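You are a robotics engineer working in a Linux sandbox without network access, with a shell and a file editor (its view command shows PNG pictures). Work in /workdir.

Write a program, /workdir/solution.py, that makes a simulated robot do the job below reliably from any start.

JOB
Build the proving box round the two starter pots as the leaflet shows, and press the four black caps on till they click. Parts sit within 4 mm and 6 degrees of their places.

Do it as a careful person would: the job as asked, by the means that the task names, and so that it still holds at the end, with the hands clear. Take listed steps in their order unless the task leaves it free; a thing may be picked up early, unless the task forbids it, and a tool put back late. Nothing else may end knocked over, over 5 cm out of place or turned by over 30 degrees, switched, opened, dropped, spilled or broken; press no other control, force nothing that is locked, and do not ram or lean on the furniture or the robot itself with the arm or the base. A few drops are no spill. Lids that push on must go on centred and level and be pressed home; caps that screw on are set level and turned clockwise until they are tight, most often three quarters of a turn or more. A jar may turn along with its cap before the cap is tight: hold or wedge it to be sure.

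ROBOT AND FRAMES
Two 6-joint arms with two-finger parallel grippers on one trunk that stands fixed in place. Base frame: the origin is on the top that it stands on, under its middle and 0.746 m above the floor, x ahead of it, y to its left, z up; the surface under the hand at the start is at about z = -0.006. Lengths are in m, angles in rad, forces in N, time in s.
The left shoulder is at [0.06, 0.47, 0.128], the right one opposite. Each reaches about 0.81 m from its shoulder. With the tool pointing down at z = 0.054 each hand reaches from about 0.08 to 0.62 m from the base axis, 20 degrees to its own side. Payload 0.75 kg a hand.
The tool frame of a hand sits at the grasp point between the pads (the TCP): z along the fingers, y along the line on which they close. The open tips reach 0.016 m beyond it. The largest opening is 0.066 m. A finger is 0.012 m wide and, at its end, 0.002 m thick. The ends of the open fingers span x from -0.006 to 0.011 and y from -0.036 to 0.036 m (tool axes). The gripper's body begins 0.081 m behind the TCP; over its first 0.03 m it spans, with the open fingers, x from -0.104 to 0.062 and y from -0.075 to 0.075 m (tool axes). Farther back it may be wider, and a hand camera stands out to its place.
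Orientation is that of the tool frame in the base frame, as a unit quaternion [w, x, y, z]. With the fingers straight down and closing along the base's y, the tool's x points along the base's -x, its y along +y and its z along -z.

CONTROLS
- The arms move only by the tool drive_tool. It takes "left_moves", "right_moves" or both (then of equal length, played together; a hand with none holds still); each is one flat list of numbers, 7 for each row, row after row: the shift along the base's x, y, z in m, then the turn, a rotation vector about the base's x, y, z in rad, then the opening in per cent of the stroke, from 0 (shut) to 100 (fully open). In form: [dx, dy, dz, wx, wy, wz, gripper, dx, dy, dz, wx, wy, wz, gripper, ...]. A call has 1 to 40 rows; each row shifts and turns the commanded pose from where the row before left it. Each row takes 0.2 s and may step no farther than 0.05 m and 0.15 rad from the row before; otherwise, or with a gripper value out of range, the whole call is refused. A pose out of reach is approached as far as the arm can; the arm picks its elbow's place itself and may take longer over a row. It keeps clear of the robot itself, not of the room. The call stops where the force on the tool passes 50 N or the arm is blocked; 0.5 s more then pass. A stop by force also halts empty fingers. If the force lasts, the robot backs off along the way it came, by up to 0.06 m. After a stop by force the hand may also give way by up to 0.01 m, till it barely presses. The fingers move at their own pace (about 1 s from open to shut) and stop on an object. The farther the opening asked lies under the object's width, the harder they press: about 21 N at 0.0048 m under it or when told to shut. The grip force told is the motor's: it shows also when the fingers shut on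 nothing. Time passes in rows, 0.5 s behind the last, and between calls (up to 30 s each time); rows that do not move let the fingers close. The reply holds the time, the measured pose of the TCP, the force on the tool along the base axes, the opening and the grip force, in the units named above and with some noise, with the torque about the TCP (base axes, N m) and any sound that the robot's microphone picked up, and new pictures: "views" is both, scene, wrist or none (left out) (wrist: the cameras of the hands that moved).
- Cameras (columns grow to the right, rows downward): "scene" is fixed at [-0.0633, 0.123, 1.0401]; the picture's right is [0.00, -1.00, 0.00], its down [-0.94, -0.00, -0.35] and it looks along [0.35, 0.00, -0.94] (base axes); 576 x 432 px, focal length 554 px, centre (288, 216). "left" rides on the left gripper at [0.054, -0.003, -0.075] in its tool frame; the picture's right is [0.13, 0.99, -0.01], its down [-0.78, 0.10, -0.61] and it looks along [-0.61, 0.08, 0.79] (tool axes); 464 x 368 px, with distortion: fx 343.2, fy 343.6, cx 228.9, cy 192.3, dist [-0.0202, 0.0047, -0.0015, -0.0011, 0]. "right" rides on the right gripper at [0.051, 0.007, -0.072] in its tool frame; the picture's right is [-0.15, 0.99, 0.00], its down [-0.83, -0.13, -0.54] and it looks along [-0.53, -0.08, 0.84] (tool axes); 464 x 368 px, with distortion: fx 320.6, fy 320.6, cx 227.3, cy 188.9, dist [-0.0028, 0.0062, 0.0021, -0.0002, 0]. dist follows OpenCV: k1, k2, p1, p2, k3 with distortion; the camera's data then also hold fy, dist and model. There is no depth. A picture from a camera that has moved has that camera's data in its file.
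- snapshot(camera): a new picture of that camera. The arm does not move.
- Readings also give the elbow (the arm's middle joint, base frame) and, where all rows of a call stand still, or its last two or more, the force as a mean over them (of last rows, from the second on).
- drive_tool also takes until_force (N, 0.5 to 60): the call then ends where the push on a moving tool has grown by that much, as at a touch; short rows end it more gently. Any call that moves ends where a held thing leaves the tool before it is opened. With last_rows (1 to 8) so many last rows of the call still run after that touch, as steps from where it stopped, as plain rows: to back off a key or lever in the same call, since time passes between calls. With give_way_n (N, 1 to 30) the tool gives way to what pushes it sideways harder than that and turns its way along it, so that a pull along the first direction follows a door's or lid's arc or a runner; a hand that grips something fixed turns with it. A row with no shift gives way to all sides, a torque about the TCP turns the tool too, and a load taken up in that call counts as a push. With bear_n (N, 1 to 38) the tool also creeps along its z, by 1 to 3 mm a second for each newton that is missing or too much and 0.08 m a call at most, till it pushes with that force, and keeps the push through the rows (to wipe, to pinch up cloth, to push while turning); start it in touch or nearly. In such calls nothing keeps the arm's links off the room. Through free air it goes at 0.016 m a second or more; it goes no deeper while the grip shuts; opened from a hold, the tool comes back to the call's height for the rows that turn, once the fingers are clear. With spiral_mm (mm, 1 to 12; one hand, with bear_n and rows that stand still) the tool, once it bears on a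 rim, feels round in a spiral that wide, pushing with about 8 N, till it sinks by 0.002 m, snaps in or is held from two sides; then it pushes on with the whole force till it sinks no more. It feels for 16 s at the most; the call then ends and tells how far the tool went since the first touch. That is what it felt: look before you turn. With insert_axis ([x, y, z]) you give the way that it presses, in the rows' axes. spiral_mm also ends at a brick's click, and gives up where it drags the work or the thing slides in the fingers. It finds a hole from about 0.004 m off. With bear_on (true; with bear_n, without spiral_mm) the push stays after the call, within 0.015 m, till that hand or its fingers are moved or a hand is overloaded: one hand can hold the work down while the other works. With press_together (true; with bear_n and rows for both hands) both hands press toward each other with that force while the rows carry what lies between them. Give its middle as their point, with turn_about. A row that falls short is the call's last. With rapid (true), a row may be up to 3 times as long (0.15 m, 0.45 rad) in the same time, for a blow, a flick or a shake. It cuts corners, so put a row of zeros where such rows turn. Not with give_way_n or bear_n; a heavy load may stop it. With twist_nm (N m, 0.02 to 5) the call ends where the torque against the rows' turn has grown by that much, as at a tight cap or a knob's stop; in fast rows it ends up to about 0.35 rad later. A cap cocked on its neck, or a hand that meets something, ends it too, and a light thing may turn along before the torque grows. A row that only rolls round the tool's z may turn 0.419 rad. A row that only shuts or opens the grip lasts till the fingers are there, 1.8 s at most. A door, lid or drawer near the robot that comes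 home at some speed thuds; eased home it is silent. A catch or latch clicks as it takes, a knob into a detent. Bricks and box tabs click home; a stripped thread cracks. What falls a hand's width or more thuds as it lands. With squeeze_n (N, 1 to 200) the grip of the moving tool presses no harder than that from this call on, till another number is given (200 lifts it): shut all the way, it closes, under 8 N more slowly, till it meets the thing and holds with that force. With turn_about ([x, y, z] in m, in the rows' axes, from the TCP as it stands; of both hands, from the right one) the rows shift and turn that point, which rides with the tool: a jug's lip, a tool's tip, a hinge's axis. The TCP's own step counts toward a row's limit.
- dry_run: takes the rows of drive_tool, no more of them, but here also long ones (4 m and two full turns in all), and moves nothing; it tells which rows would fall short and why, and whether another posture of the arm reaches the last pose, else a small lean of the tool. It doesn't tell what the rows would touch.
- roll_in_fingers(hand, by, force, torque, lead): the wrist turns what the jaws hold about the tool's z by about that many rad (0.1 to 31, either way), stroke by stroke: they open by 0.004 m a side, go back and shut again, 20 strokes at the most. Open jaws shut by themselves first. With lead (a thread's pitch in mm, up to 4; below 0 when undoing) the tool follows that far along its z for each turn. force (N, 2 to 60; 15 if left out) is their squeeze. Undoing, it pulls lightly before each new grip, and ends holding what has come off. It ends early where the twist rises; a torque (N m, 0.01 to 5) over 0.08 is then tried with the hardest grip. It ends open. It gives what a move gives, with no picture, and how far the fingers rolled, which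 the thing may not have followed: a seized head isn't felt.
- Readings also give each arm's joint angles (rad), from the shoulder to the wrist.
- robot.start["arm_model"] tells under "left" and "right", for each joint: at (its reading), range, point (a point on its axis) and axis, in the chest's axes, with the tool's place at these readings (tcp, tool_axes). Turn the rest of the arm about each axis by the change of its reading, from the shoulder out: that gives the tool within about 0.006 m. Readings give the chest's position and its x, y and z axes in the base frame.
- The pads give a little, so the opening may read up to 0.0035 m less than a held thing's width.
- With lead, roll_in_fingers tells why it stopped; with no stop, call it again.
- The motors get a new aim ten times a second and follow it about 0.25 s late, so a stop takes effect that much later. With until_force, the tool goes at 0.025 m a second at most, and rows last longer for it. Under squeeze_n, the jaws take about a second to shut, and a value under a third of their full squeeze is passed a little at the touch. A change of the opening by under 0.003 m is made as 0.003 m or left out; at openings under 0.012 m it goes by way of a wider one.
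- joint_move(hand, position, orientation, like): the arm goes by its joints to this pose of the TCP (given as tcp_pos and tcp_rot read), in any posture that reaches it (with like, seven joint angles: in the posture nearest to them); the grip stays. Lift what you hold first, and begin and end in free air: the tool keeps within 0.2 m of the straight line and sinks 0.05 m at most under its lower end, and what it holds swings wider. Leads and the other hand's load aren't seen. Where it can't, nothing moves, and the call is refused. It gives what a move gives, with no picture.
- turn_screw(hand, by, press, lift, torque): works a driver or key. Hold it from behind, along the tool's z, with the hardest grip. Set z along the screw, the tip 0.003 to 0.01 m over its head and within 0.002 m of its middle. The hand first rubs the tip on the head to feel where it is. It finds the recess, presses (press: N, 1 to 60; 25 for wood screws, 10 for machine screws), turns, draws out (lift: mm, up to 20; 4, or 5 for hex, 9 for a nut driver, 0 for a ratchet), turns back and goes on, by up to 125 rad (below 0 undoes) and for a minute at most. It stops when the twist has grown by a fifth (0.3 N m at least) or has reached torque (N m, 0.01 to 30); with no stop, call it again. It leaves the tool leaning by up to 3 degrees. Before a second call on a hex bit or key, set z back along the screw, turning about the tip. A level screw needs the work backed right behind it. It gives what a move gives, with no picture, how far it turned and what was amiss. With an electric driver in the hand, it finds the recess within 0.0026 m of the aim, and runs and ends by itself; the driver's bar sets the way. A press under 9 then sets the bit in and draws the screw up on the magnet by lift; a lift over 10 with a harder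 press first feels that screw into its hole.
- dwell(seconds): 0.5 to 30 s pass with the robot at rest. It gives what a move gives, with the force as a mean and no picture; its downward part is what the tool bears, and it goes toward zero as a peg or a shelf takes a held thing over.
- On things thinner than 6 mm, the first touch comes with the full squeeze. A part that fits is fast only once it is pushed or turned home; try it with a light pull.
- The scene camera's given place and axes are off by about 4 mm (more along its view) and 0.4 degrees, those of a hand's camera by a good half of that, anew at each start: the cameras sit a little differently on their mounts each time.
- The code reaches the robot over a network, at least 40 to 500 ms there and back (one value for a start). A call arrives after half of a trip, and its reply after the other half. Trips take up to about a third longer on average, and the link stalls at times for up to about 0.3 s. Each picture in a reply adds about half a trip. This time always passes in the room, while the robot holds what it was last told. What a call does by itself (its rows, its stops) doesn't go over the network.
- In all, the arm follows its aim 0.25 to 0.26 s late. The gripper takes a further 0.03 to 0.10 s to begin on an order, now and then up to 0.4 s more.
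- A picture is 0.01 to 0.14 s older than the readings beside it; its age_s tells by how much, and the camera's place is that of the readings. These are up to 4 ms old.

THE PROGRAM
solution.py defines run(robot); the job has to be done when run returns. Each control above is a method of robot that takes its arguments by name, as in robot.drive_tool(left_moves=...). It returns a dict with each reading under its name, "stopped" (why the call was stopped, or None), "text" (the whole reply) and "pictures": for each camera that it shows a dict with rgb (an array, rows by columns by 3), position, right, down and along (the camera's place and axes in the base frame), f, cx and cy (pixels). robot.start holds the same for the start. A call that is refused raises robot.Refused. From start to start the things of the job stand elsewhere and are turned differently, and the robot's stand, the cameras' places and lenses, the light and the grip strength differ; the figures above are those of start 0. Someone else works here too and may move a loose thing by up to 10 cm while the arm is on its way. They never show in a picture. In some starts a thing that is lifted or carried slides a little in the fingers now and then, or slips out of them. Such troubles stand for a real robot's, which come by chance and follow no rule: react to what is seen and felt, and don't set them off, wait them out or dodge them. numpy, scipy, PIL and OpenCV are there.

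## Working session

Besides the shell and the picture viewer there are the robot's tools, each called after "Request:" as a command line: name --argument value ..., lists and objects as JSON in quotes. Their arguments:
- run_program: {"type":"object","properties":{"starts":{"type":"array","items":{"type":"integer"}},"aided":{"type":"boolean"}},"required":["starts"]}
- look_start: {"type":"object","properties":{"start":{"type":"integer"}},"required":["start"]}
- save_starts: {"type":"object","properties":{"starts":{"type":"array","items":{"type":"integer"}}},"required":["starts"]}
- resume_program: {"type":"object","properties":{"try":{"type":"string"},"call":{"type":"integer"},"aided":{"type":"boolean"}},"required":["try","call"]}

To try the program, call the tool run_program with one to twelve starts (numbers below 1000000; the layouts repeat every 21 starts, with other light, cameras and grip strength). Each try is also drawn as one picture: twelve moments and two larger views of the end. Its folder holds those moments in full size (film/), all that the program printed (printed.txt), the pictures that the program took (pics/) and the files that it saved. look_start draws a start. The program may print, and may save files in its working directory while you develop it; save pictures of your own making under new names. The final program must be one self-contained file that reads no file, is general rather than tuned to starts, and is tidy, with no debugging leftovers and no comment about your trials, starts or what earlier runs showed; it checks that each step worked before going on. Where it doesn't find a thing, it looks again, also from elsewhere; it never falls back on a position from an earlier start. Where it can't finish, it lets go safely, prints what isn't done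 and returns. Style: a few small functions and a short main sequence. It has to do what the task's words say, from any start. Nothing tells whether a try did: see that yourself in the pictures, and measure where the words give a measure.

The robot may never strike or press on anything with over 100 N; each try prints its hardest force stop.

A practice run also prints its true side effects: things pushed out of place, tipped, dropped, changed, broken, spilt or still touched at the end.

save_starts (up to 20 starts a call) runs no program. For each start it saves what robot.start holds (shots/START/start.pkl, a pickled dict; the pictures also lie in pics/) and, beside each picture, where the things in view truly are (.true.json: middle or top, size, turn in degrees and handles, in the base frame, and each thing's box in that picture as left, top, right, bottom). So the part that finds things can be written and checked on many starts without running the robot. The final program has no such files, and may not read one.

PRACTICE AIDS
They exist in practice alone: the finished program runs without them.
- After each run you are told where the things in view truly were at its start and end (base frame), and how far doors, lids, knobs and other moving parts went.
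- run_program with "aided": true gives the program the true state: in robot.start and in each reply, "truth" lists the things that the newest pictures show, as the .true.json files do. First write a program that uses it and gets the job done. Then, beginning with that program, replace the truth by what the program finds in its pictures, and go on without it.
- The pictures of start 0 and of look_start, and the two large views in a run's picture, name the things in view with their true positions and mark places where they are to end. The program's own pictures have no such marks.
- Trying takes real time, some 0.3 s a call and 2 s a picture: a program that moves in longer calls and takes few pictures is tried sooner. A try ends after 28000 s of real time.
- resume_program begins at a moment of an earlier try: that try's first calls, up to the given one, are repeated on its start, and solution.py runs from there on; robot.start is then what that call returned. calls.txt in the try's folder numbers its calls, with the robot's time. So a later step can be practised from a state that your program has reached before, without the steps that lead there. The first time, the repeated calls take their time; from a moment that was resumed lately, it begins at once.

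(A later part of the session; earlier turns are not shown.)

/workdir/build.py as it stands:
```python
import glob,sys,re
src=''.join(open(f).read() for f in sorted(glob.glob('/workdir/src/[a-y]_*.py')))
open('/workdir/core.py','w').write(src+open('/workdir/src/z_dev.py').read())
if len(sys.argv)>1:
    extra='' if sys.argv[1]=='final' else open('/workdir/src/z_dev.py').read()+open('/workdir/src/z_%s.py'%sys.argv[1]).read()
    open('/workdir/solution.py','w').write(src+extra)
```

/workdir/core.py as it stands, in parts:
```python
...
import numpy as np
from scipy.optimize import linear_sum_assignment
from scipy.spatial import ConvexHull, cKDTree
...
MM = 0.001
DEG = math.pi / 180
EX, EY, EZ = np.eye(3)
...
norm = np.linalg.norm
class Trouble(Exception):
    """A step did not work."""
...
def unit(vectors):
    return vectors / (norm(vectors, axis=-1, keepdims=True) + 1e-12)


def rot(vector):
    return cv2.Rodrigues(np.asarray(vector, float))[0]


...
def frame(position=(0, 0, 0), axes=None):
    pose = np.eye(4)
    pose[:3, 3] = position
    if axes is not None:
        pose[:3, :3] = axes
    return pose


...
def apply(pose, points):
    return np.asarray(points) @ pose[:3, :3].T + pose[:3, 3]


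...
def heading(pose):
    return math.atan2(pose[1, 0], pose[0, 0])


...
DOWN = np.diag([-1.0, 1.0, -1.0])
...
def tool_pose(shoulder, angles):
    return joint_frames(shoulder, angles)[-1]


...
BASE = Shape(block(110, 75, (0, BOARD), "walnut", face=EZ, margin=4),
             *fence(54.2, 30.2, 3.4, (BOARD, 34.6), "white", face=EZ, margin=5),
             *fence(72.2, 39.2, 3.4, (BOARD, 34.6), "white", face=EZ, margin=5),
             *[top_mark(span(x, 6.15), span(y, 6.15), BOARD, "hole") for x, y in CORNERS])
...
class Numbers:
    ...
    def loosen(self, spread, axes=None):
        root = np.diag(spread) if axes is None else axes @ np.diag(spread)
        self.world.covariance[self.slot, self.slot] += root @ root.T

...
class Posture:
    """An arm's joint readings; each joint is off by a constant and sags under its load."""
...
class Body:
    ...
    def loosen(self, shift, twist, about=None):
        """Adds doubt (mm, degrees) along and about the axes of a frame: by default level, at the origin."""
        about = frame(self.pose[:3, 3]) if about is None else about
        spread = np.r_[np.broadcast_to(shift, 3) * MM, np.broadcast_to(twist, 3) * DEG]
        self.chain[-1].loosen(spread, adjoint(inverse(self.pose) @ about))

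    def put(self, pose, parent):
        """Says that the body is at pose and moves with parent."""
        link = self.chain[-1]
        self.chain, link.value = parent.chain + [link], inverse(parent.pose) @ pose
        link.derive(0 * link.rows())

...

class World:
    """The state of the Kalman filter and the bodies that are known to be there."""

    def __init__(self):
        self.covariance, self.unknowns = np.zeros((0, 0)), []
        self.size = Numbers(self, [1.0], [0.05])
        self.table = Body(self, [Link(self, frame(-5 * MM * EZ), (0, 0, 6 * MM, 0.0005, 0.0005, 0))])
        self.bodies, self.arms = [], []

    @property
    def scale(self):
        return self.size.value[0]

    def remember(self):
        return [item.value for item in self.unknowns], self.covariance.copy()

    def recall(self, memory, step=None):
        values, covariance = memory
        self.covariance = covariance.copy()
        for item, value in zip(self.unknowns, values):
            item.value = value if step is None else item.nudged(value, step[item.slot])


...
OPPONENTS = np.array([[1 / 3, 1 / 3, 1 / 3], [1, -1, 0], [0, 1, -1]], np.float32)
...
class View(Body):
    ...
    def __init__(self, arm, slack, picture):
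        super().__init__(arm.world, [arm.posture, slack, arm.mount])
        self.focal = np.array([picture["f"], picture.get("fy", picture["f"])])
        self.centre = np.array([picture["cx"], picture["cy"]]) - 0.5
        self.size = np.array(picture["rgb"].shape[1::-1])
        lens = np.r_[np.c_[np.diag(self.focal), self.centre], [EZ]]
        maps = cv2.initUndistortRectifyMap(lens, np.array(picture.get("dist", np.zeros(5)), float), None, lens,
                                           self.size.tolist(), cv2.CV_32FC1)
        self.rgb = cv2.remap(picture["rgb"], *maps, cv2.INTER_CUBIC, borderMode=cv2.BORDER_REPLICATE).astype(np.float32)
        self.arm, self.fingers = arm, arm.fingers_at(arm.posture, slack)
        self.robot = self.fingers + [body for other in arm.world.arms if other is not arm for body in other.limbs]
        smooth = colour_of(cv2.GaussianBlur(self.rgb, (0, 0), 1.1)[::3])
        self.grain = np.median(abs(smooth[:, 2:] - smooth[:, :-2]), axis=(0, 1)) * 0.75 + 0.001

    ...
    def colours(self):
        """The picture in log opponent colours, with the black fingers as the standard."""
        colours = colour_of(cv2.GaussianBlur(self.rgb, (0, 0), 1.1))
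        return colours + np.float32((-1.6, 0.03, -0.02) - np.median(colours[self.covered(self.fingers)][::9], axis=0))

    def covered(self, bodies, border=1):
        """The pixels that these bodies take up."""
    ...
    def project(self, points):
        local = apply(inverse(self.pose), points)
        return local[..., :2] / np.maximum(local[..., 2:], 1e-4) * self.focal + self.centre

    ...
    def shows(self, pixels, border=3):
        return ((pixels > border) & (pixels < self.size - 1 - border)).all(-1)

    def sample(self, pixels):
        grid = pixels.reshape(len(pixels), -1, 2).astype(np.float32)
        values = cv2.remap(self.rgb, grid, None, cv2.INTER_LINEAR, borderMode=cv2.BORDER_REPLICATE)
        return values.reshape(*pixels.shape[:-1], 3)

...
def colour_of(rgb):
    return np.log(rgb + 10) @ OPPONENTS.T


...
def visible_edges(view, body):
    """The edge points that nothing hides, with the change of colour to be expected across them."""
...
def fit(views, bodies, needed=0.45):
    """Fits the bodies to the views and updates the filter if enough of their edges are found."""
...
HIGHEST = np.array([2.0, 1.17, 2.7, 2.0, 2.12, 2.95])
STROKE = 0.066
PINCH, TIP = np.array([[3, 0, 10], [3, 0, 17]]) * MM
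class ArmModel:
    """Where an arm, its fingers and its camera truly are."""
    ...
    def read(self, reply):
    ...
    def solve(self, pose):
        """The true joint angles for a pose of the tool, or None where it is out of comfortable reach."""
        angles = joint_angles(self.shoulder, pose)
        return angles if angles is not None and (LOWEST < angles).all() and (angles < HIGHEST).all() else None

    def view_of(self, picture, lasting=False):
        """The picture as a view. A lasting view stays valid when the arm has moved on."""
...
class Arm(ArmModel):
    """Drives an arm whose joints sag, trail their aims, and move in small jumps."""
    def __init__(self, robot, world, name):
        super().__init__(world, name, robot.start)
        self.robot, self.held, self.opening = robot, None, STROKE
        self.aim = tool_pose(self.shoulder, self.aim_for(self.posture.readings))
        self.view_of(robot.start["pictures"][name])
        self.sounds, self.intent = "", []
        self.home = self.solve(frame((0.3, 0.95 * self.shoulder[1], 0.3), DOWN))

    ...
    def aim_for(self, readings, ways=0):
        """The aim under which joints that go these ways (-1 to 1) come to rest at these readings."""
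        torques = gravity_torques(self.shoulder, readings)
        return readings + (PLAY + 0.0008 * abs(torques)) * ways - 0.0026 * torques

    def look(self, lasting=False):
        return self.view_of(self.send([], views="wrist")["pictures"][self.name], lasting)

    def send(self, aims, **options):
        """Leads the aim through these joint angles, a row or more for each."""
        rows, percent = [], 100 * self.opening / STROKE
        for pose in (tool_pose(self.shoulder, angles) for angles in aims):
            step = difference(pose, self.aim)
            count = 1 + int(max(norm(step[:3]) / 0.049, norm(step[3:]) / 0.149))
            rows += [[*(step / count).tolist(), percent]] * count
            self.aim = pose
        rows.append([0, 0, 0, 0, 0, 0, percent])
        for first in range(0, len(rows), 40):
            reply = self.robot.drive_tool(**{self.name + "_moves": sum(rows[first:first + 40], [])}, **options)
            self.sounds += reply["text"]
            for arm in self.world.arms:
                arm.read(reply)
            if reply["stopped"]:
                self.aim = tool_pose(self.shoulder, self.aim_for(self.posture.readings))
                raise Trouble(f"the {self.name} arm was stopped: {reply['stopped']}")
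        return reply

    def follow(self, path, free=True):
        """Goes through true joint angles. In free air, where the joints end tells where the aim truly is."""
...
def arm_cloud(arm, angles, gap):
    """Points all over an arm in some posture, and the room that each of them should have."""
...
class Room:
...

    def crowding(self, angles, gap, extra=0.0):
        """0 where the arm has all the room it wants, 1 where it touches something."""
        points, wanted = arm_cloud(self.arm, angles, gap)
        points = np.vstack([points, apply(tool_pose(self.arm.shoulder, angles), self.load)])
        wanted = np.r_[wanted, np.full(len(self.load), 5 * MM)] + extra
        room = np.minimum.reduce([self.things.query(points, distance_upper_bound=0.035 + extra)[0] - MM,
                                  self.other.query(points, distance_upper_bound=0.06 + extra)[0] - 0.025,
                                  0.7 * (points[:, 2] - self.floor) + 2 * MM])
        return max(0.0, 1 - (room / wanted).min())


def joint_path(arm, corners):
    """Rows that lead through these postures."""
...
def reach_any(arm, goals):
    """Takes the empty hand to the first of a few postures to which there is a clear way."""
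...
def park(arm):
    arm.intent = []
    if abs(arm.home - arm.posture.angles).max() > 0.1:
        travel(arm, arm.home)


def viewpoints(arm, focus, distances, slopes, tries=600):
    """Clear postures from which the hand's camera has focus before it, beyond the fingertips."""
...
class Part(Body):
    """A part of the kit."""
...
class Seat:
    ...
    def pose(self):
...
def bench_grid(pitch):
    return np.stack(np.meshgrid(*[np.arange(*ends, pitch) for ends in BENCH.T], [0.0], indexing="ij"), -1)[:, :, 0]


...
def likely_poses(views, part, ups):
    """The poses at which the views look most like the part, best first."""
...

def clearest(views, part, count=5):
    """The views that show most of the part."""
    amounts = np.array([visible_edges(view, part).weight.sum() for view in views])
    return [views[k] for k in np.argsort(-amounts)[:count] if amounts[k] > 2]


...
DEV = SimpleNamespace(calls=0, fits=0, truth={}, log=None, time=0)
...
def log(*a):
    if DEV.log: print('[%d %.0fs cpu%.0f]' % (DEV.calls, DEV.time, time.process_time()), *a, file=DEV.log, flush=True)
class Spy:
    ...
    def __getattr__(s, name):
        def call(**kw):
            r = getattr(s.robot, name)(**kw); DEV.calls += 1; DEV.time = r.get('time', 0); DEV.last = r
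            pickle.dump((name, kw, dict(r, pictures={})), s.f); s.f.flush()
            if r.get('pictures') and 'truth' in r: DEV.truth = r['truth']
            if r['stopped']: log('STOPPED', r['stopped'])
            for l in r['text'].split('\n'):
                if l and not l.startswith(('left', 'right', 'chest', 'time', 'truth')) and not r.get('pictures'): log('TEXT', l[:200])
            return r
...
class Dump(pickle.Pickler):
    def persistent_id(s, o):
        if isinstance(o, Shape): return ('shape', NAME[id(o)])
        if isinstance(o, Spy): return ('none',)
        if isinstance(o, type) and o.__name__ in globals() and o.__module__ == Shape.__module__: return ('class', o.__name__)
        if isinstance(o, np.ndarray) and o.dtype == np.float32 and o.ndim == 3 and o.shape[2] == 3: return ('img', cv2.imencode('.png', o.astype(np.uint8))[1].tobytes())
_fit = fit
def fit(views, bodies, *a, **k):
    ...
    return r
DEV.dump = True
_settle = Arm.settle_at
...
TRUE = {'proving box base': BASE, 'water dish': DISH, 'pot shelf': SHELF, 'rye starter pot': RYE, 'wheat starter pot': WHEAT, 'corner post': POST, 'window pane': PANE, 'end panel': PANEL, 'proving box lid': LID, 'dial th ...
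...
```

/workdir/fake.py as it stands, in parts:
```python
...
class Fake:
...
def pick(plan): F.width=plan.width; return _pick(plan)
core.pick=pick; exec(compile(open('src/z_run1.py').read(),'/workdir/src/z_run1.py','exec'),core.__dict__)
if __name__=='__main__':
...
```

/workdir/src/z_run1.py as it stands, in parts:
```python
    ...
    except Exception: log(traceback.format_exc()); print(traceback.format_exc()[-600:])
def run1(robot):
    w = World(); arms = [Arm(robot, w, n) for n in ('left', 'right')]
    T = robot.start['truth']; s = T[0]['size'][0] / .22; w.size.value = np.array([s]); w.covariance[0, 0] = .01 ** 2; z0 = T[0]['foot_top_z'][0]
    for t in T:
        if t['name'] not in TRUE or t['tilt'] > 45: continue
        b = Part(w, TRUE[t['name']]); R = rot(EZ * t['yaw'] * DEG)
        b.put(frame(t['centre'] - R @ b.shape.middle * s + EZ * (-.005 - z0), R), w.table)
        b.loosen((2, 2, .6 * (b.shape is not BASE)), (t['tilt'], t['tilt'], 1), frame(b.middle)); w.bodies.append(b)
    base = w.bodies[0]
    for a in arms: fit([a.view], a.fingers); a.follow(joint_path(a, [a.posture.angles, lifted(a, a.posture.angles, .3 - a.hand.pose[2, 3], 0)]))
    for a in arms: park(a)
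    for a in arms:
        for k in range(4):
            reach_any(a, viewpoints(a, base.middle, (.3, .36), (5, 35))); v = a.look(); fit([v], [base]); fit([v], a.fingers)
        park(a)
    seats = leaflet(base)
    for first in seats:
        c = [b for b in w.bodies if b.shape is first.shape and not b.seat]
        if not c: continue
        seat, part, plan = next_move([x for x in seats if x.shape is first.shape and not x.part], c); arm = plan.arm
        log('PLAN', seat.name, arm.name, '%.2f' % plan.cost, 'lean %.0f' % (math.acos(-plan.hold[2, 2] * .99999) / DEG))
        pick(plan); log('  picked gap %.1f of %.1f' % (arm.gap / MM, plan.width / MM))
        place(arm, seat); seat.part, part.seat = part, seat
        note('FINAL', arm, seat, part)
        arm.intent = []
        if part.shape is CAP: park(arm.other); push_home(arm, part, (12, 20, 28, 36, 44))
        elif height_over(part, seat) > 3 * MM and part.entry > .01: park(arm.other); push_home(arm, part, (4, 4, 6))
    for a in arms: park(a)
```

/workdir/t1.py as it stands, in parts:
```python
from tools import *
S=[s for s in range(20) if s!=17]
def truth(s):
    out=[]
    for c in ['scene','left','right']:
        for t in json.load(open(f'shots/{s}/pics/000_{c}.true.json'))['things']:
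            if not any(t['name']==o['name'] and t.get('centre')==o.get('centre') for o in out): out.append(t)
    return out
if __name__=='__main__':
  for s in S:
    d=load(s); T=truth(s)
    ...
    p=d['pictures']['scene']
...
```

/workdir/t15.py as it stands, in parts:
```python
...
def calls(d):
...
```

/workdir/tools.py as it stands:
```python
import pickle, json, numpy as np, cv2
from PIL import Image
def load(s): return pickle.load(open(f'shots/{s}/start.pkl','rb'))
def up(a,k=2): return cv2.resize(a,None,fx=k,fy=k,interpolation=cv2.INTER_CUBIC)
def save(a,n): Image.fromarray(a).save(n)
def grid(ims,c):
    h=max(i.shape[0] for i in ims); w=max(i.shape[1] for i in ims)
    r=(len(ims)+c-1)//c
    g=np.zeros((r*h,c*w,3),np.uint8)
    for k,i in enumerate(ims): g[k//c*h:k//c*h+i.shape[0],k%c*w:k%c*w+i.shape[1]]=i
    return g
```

```bash
cd /workdir && cat dbg.py && cat > t22.py <<'E'
from dbg import *
S=load(0); w=World(); A=[ArmModel(w,k,S) for k in('left','right')]
for a in A: a.view_of(S['pictures'][a.name])
def cover(stops):
    g=bench_grid(.01); cnt=np.zeros(g.shape[:2]); dirs=np.zeros(g.shape[:2]+(2,)); n=0
    for a in A:
        side=np.sign(a.shoulder[1]); m=a.view.covered(a.view.fingers,7)
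        for waist,reach,roll,tilt in stops:
            R=rot(EZ*side*waist); q=a.solve(frame(a.shoulder*(1,1,0)+R@(reach,0,.33),R@rot(EZ*roll*side)@rot(EY*tilt)@DOWN))
            if q is None: print('no',waist,reach,roll); continue
            v=copy.copy(a.view); v.chain=[Posture(a.shoulder,a.errors,q),a.slack,a.mount]; p=v.project(g); ok=v.shows(p,8); pi=np.clip(p,0,(463,367)).astype(int); ok&=~m[pi[...,1],pi[...,0]]
            d=g-v.pose[:3,3]; wt=ok*(.45/norm(d,axis=-1))**2; cnt+=wt; dirs+=wt[...,None]*unit(d)[...,:2]
    a=cv2.applyColorMap(np.uint8(np.clip(cnt/6,0,1)*255),cv2.COLORMAP_JET)[::-1,::-1,::-1]; b=cv2.applyColorMap(np.uint8(np.clip(norm(dirs,axis=-1)/(cnt+1e-9),0,1)*255),cv2.COLORMAP_JET)[::-1,::-1,::-1]
    return [up(a,3),up(b,3)]
d1=[(wa,r,ro,t) for wa in(.1,-.55,-1.2) for r,ro,t in((.16,0,.15),(.36,-2.1,.2),(.33,0,.2),(.36,2.1,.2))]
d2=[(wa,r,ro,t) for wa in(.1,-.55,-1.2) for r,ro,t in((.18,0,0),(.4,-1.9,0),(.4,0,0),(.4,1.9,0))]
save(grid(cover(d1)+cover(d2),2),'/tmp/o.png')
E
python3 t22.py
```

```text
import os; os.system('python3 /workdir/build.py')
from core import *
from tools import *
import time
np.set_printoptions(precision=2,suppress=True,linewidth=170)
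def overlay(v,bodies,k=2,crop=None,gain=1,flip=True):
    im=up((255*np.clip(v.rgb*gain/255,0,1)**.8).astype(np.uint8),k); U=[]
    for b in bodies:
        e=visible_edges(v,b)
        for p,a,w in zip(e.pixels,e.along,e.weight):
            c=(p+.5)*k-.5; cv2.line(im,tuple(np.round((c-a*1)*16).astype(int)),tuple(np.round((c+a*1)*16).astype(int)),(0,255,255),1,cv2.LINE_AA,4)
    if crop is not None:
        c=(v.project(crop[0])*k).astype(int); h=crop[1]; c=np.clip(c,h,v.size*k-h).astype(int); im=im[c[1]-h:c[1]+h,c[0]-h:c[0]+h]
    return np.ascontiguousarray(im[::-1,::-1]) if v.arm and flip else im
SH={'proving box base':'BASE','water dish':'DISH','pot shelf':'SHELF','rye starter pot':'RYE','wheat starter pot':'WHEAT','corner post':'POST','window pane':'PANE','end panel':'PANEL','proving box lid':'LID','dial thermometer':'THERMOMETER','post cap':'CAP'}
no 0.1 0.33 0
no -0.55 0.33 0
no -1.2 0.33 0
no 0.1 0.33 0
no -0.55 0.33 0
no -1.2 0.33 0
```

View /tmp/o.png

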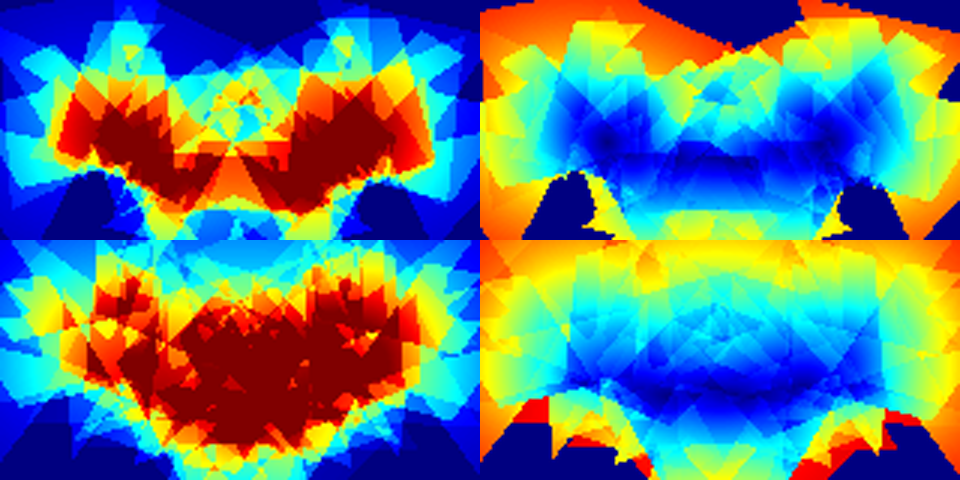

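```bash
cd /workdir && sed -i 's/^d1=.*/d1=[(wa,r,ro,t) for wa in(.1,-.6,-1.3) for r,ro,t in((.17,0,.1),(.38,-2.2,.1),(.38,0,.1),(.38,2.2,.1))]/; s/^d2=.*/d2=[(wa,r,ro,t) for wa in(.1,-.6,-1.3) for r,ro,t in((.17,0,0),(.37,-2.3,0),(.37,0,0),(.37,2.3,0))]/' t22.py && python3 t22.py && python3 - <<'E'
from dbg import *
import t1
P=[]
for n in [k for k in range(20) if k!=17]:
    for t in t1.truth(n):
        if t['name'] in TRUE: P.append(t['centre'])
P=np.array(P); im=np.array(Image.open('/tmp/o.png'))
for x,y,z in P:
    for oy in (0,240): cv2.circle(im,(int((.8-y)*300),int((.76-x)*300)+oy),1,(255,255,255),-1)
save(im,'/tmp/o.png')
E
```

```text
(no output)
```

View /tmp/o.png

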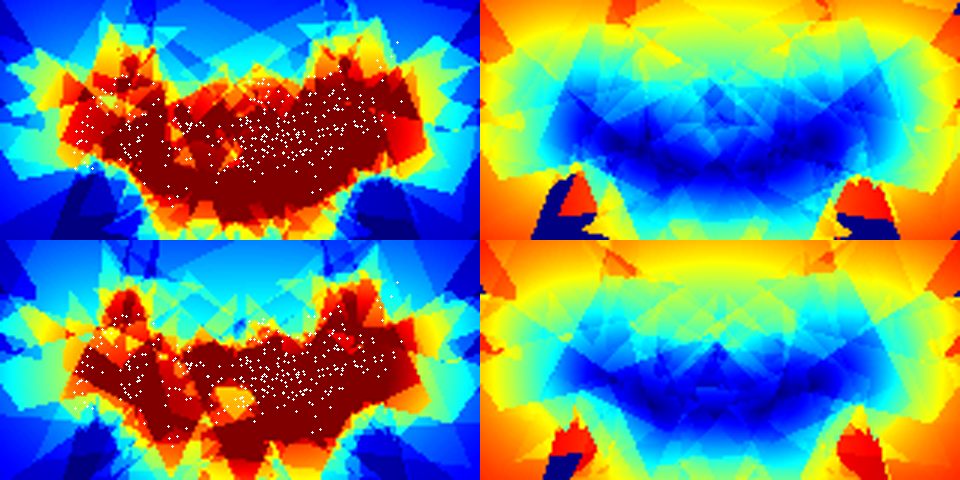

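```bash
cd /workdir && cp -r src /tmp/src_ctx4 && cat > ed.py <<'E'
def sub(f,a,b,n=1):
    p='/workdir/src/'+f+'.py'; s=open(p).read(); assert s.count(a)>=1,(f,a); assert n==0 or s.count(a)==n,(f,a,s.count(a)); open(p,'w').write(s.replace(a,b))
def fn(f,name,new,indent=''):
    "replace a def/class block"
    import re
    p='/workdir/src/'+f+'.py'; L=open(p).read().split('\n')
    i=[k for k,l in enumerate(L) if re.match(indent+r'(def|class) '+name+r'\b',l)]; assert len(i)==1,(name,i); i=i[0]; j=i+1
    while j<len(L) and (not L[j].strip() or L[j].startswith(indent+' ')): j+=1
    while not L[j-1].strip(): j-=1
    while L[i-1].startswith(indent+'@'): i-=1
    if not new:
        while i and not L[i-1].strip(): i-=1
    open(p,'w').write('\n'.join(L[:i]+(new.strip('\n').split('\n') if new else [])+L[j:]))
E
python3 - <<'E'
from ed import *
sub('a_math','from scipy.optimize','from scipy.ndimage import distance_transform_edt, map_coordinates\nfrom scipy.optimize')
sub('c_world','class World:','''CELL, TALLEST = 0.015, 0.28
CELLS = np.moveaxis(np.mgrid[:62, :117, :26], 0, -1) * CELL + (-0.12, -0.87, 0.03)


def distances_to(occupied):
    """How far each cell of the room is from the occupied ones and from the pole of the scene camera."""
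    pole = (CELLS[..., 0] < 0.04) & (abs(CELLS[..., 1]) < 0.05)
    return distance_transform_edt(~(occupied | pole), CELL) - CELL / 2


class World:''')
sub('c_world','        self.bodies, self.arms = [], []','        self.bodies, self.arms, self.clutter = [], [], distances_to(CELLS[..., 2] < TALLEST)')
sub('d_vision',"cv2.INTER_CUBIC, borderMode=cv2.BORDER_REPLICATE).astype(np.float32)","cv2.INTER_CUBIC, borderMode=cv2.BORDER_REPLICATE)")
sub('d_vision',"smooth = colour_of(cv2.GaussianBlur(self.rgb, (0, 0), 1.1)[::3])","smooth = colours_of(self.rgb)[::3]")
sub('d_vision',"colours = colour_of(cv2.GaussianBlur(self.rgb, (0, 0), 1.1))","colours = colours_of(self.rgb)")
sub('d_vision',"cv2.remap(self.rgb, grid,","cv2.remap(np.float32(self.rgb), grid,")
fn('d_vision','colour_of','''def colours_of(rgb):
    return np.log(cv2.GaussianBlur(np.float32(rgb), (0, 0), 1.1) + 10) @ OPPONENTS.T''')
sub('e_arm',"(0.3, 0.95 * self.shoulder[1], 0.3)","(0.3, 0.95 * self.shoulder[1], ALOFT)")
sub('e_arm',"STROKE = 0.066","STROKE, ALOFT = 0.066, 0.33")
sub('e_arm','''            if reply["stopped"]:
                self.aim = tool_pose(self.shoulder, self.aim_for(self.posture.readings))
                raise Trouble(f"the {self.name} arm was stopped: {reply['stopped']}")
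''','''            if reply["stopped"] or "out of reach" in reply["text"]:
                self.aim = tool_pose(self.shoulder, self.aim_for(self.posture.readings))
                raise Trouble(f"the {self.name} arm was stopped: {reply['stopped'] or 'out of reach'}")
''')
fn('f_plan','crowding','''    def crowding(self, angles, gap, extra=0.0):
        """0 where the arm has all the room it wants, 1 where it touches something. Clutter may be a mere guess."""
        points, wanted = arm_cloud(self.arm, angles, gap)
        points = np.vstack([points, apply(tool_pose(self.arm.shoulder, angles), self.load)])
        wanted = np.r_[wanted, np.full(len(self.load), 5 * MM)] + extra
        room = np.minimum.reduce([self.things.query(points, distance_upper_bound=0.035 + extra)[0] - MM,
                                  self.other.query(points, distance_upper_bound=0.06 + extra)[0] - 0.025,
                                  0.7 * (points[:, 2] - self.floor) + 2 * MM])
        off_clutter = map_coordinates(self.arm.world.clutter, (points - CELLS[0, 0, 0]).T / CELL, order=1, mode="nearest")
        intrusion = np.maximum(1 - off_clutter / wanted, 0)[norm(points - self.arm.shoulder, axis=1) > 0.23].sum()
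        return max(1 - (room / wanted).min(), 0.7 * intrusion / (intrusion + 3))''','    ')
open('src/l_survey.py','w').write('''

# ---------------------------------------------------------------- taking stock

def tour(arm):
    """Views of the arm's half of the table, from high up and from several sides."""
    side, views = np.sign(arm.shoulder[1]), []
    park(arm.other)
    park(arm)
    for waist, way in ((0.1, 1), (-0.6, -1), (-1.3, 1)):
        for reach, roll in ((0.38, -2.2), (0.38, 0), (0.17, 0), (0.38, 2.2)):
            goal = arm.solve(frame(arm.shoulder * (1, 1, 0), rot(EZ * side * waist))
                             @ frame((reach, 0, ALOFT), rot(EZ * way * roll) @ rot(EY * 0.1) @ DOWN))
            if goal is not None:
                arm.follow(joint_path(arm, [arm.posture.angles, goal]))
                views.append(arm.look(lasting=True))
    return views


def views_of(arm, focus, distances, count):
    """Some views of a place, from wherever the arm can get."""
    park(arm.other)
    return [arm.look(lasting=True) for _ in range(count) if reach_any(arm, viewpoints(arm, focus, distances, (5, 50)))]


def find_base(views):
    """Finds the base, its front toward the robot; its edges also tell the arms' errors."""
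    world = views[0].world
    base = Part(world, BASE)
    guesses = [(*guess, view) for view in views for guess in likely_poses([view], base, (EZ,))[:1]]
    for _, pose, view in sorted(guesses, key=lambda guess: -guess[0])[:5]:
        base.put(frame((*pose[:2, 3], world.table.pose[2, 3]), rot(EZ * (heading(pose) % np.pi - np.pi))), world.table)
        base.loosen((25, 25, 0), (0, 0, 4))
        if fit([view], [base], 0.6).good:
            for other in clearest([item for item in views if item is not view], base, len(views), 40):
                fit([other], [base], 0.6)
            return base
    return None


def calibrate(world):
    """Looks all over the table and at the base; gives the base and the views."""
    for arm in world.arms:
        fit([arm.view], arm.view.fingers)
    for _ in range(2):
        views = [view for arm in world.arms for view in tour(arm)]
        base = find_base(views)
        if base:
            world.bodies.append(base)
            for arm in world.arms[::-1]:
                for view in views_of(arm, base.middle, (0.42, 0.55), 3):
                    fit([view], [base], 0.6)
                    fit([view], view.fingers)
                    views.append(view)
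            return base, views
    raise Trouble("the base is not to be seen")
''')
fn('k_find','clearest','''def clearest(views, part, count=5, least=2):
    """The views that show most of the part."""
    amounts = np.array([visible_edges(view, part).weight.sum() for view in views])
    return [views[k] for k in np.argsort(-amounts)[:count] if amounts[k] > least]''')
sub('z_dev',"pickle.dump((name, kw, dict(r, pictures={})), s.f)","pickle.dump((name, kw, r if DEV.pics else dict(r, pictures={})), s.f)")
sub('z_dev',"DEV.dump = True","DEV.dump = DEV.pics = True")
sub('z_dev',"""        if isinstance(o, np.ndarray) and o.dtype == np.float32 and o.ndim == 3 and o.shape[2] == 3: return ('img', cv2.imencode('.png', o.astype(np.uint8))[1].tobytes())""",
"""        if isinstance(o, np.ndarray) and o.size > 150000 and (o.dtype != np.uint8 or o.ndim != 3) and o.shape[0] != o.shape[-1]: return ('none',)""")
open('src/z_run2.py','w').write('''def run1(robot):
    w = World(); arms = [Arm(robot, w, n) for n in ('left', 'right')]; DEV.dump = False
    base, V = calibrate(w); log('BASE', base.pose[:3, 3] / MM, heading(base.pose) / DEG, w.scale, len(V))
''')
E
grep -n "text" -m3 /dev/null; python3 - <<'E'
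import pickle
f=open('/workdir/runs/011_start2/calls.pkl','rb'); n=0
try:
  while 1:
    name,kw,r=pickle.load(f)
    if 'out of reach' in r['text'] and n<2: print(r['text'][:900]); n+=1
except EOFError: pass
f=open('/workdir/runs/011_start1/calls.pkl','rb')
try:
  while 1:
    name,kw,r=pickle.load(f)
    if r.get('stopped'): print(r['text'][:900])
except EOFError: pass
E
```

```text
time: 124.2
left_tcp_pos: [0.334, -0.0775, 0.0769]
left_tcp_rot: [0.151, 0.717, -0.658, 0.173]
left_ft_force: [0.2, -2.0, 2.0]
left_torque: [0.18, 0.06, 0.02]
left_finger_gap: 0.0547
left_grasp_force: 27.6
left_joint angles: [1.049, 0.689, 0.0, 1.103, 0.225, 0.932, 2.608]
left_elbow: [0.178, 0.2652, 0.322]
right_tcp_pos: [0.1907, -0.0995, 0.1428]
right_tcp_rot: [-0.245, 0.543, -0.52, 0.612]
right_ft_force: [0.2, 1.7, 2.5]
right_torque: [-0.01, -0.01, 0.12]
right_finger_gap: 0.0659
right_grasp_force: 0.1
right_joint angles: [1.689, 0.557, 0.0, 1.665, -1.145, 1.874, 0.325]
right_elbow: [0.0351, -0.262, 0.3513]
right hand out of reach, approached as far as the arm can: row 37 (row 37: the arm would meet the robot's body; short by 0.004 m and 0.0 rad)
right joints allow a turn about the tool's z of: [2.618, -3.316]
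chest position: [0.0001, 0.0001, 0.1281]
chest axes: [[1.0, 0.0, 0.0], [0.0, 
time: 442.2
left_tcp_pos: [0.1457, 0.0697, 0.2183]
left_tcp_rot: [0.258, 0.651, 0.381, 0.604]
left_ft_force: [2.5, 6.9, 0.5]
left_torque: [0.1, -0.09, 0.09]
left_finger_gap: 0.0659
left_grasp_force: 0.1
left_joint angles: [1.826, 0.4, 0.0, 1.639, -1.265, 1.841, -0.103]
left_elbow: [0.0168, 0.3041, 0.381]
left hand out of reach, approached as far as the arm can: row 37 (row 37: the arm would meet the robot's body; short by 0.012 m and 0.0 rad)
right_tcp_pos: [0.2707, 0.0038, 0.1583]
right_tcp_rot: [-0.059, 0.739, -0.67, -0.043]
right_ft_force: [0.9, 4.3, 2.0]
right_torque: [-0.13, -0.01, -0.09]
right_finger_gap: 0.0206
right_grasp_force: 28.4
right_joint angles: [1.134, 0.478, 0.0, 1.127, 0.047, 1.398, -0.539]
right_elbow: [0.1409, -0.297, 0.3672]
left joints allow a turn about the tool's z of: [2.967, -3.142]
chest position: [0.0001, 0.0001, 0.1281]
chest axes: [[1.0, 0.0, 0.0], [0.0, 1.
time: 117.1
left_tcp_pos: [0.2466, 0.5223, 0.0631]
left_tcp_rot: [-0.01, 0.577, 0.817, -0.009]
left_ft_force: [-2.5, -0.1, -0.6]
left_torque: [-0.05, -0.1, -0.02]
left_finger_gap: 0.0
left_grasp_force: 25.2
left_joint angles: [-0.269, -0.361, 0.0, 2.522, -0.007, 1.007, -1.496]
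left_elbow: [0.0119, 0.4569, 0.4299]
right_tcp_pos: [0.3035, -0.4424, 0.3022]
right_tcp_rot: [0.009, -0.008, 1.0, 0.01]
right_ft_force: [0.6, 0.4, 0.5]
right_torque: [0.03, 0.05, 0.04]
right_finger_gap: 0.066
right_grasp_force: 0.1
right_joint angles: [0.099, -0.361, 0.0, 1.689, 0.017, 1.792, 0.086]
right_elbow: [0.01, -0.4751, 0.4301]
left joints allow a turn about the tool's z of: [1.571, -4.538]
chest position: [0.0, 0.0, 0.1281]
chest axes: [[1.0, 0.0, 0.0], [0.0, 1.0, 0.0], [0.0, 0.0, 1.0]]
stopped in row 7 (left hand): the held thing left the tool; the commanded pose is now the measured one
```

```bash
cd /workdir
python3 build.py run2 && python3 - <<'E'
import re
s=open('/workdir/fake.py').read()
import fake,core,os
from fake import *
F=Fake(0); fake.F=F
os.makedirs('/tmp/f',exist_ok=True); os.chdir('/tmp/f')
w=World(); R=Spy(F); A=[Arm(R,w,n) for n in('left','right')]
for a in A: V=tour(a); print(len(V),F.rows,time.process_time())
E
```

```text
12 349 1.138003431
12 664 1.430411429
```

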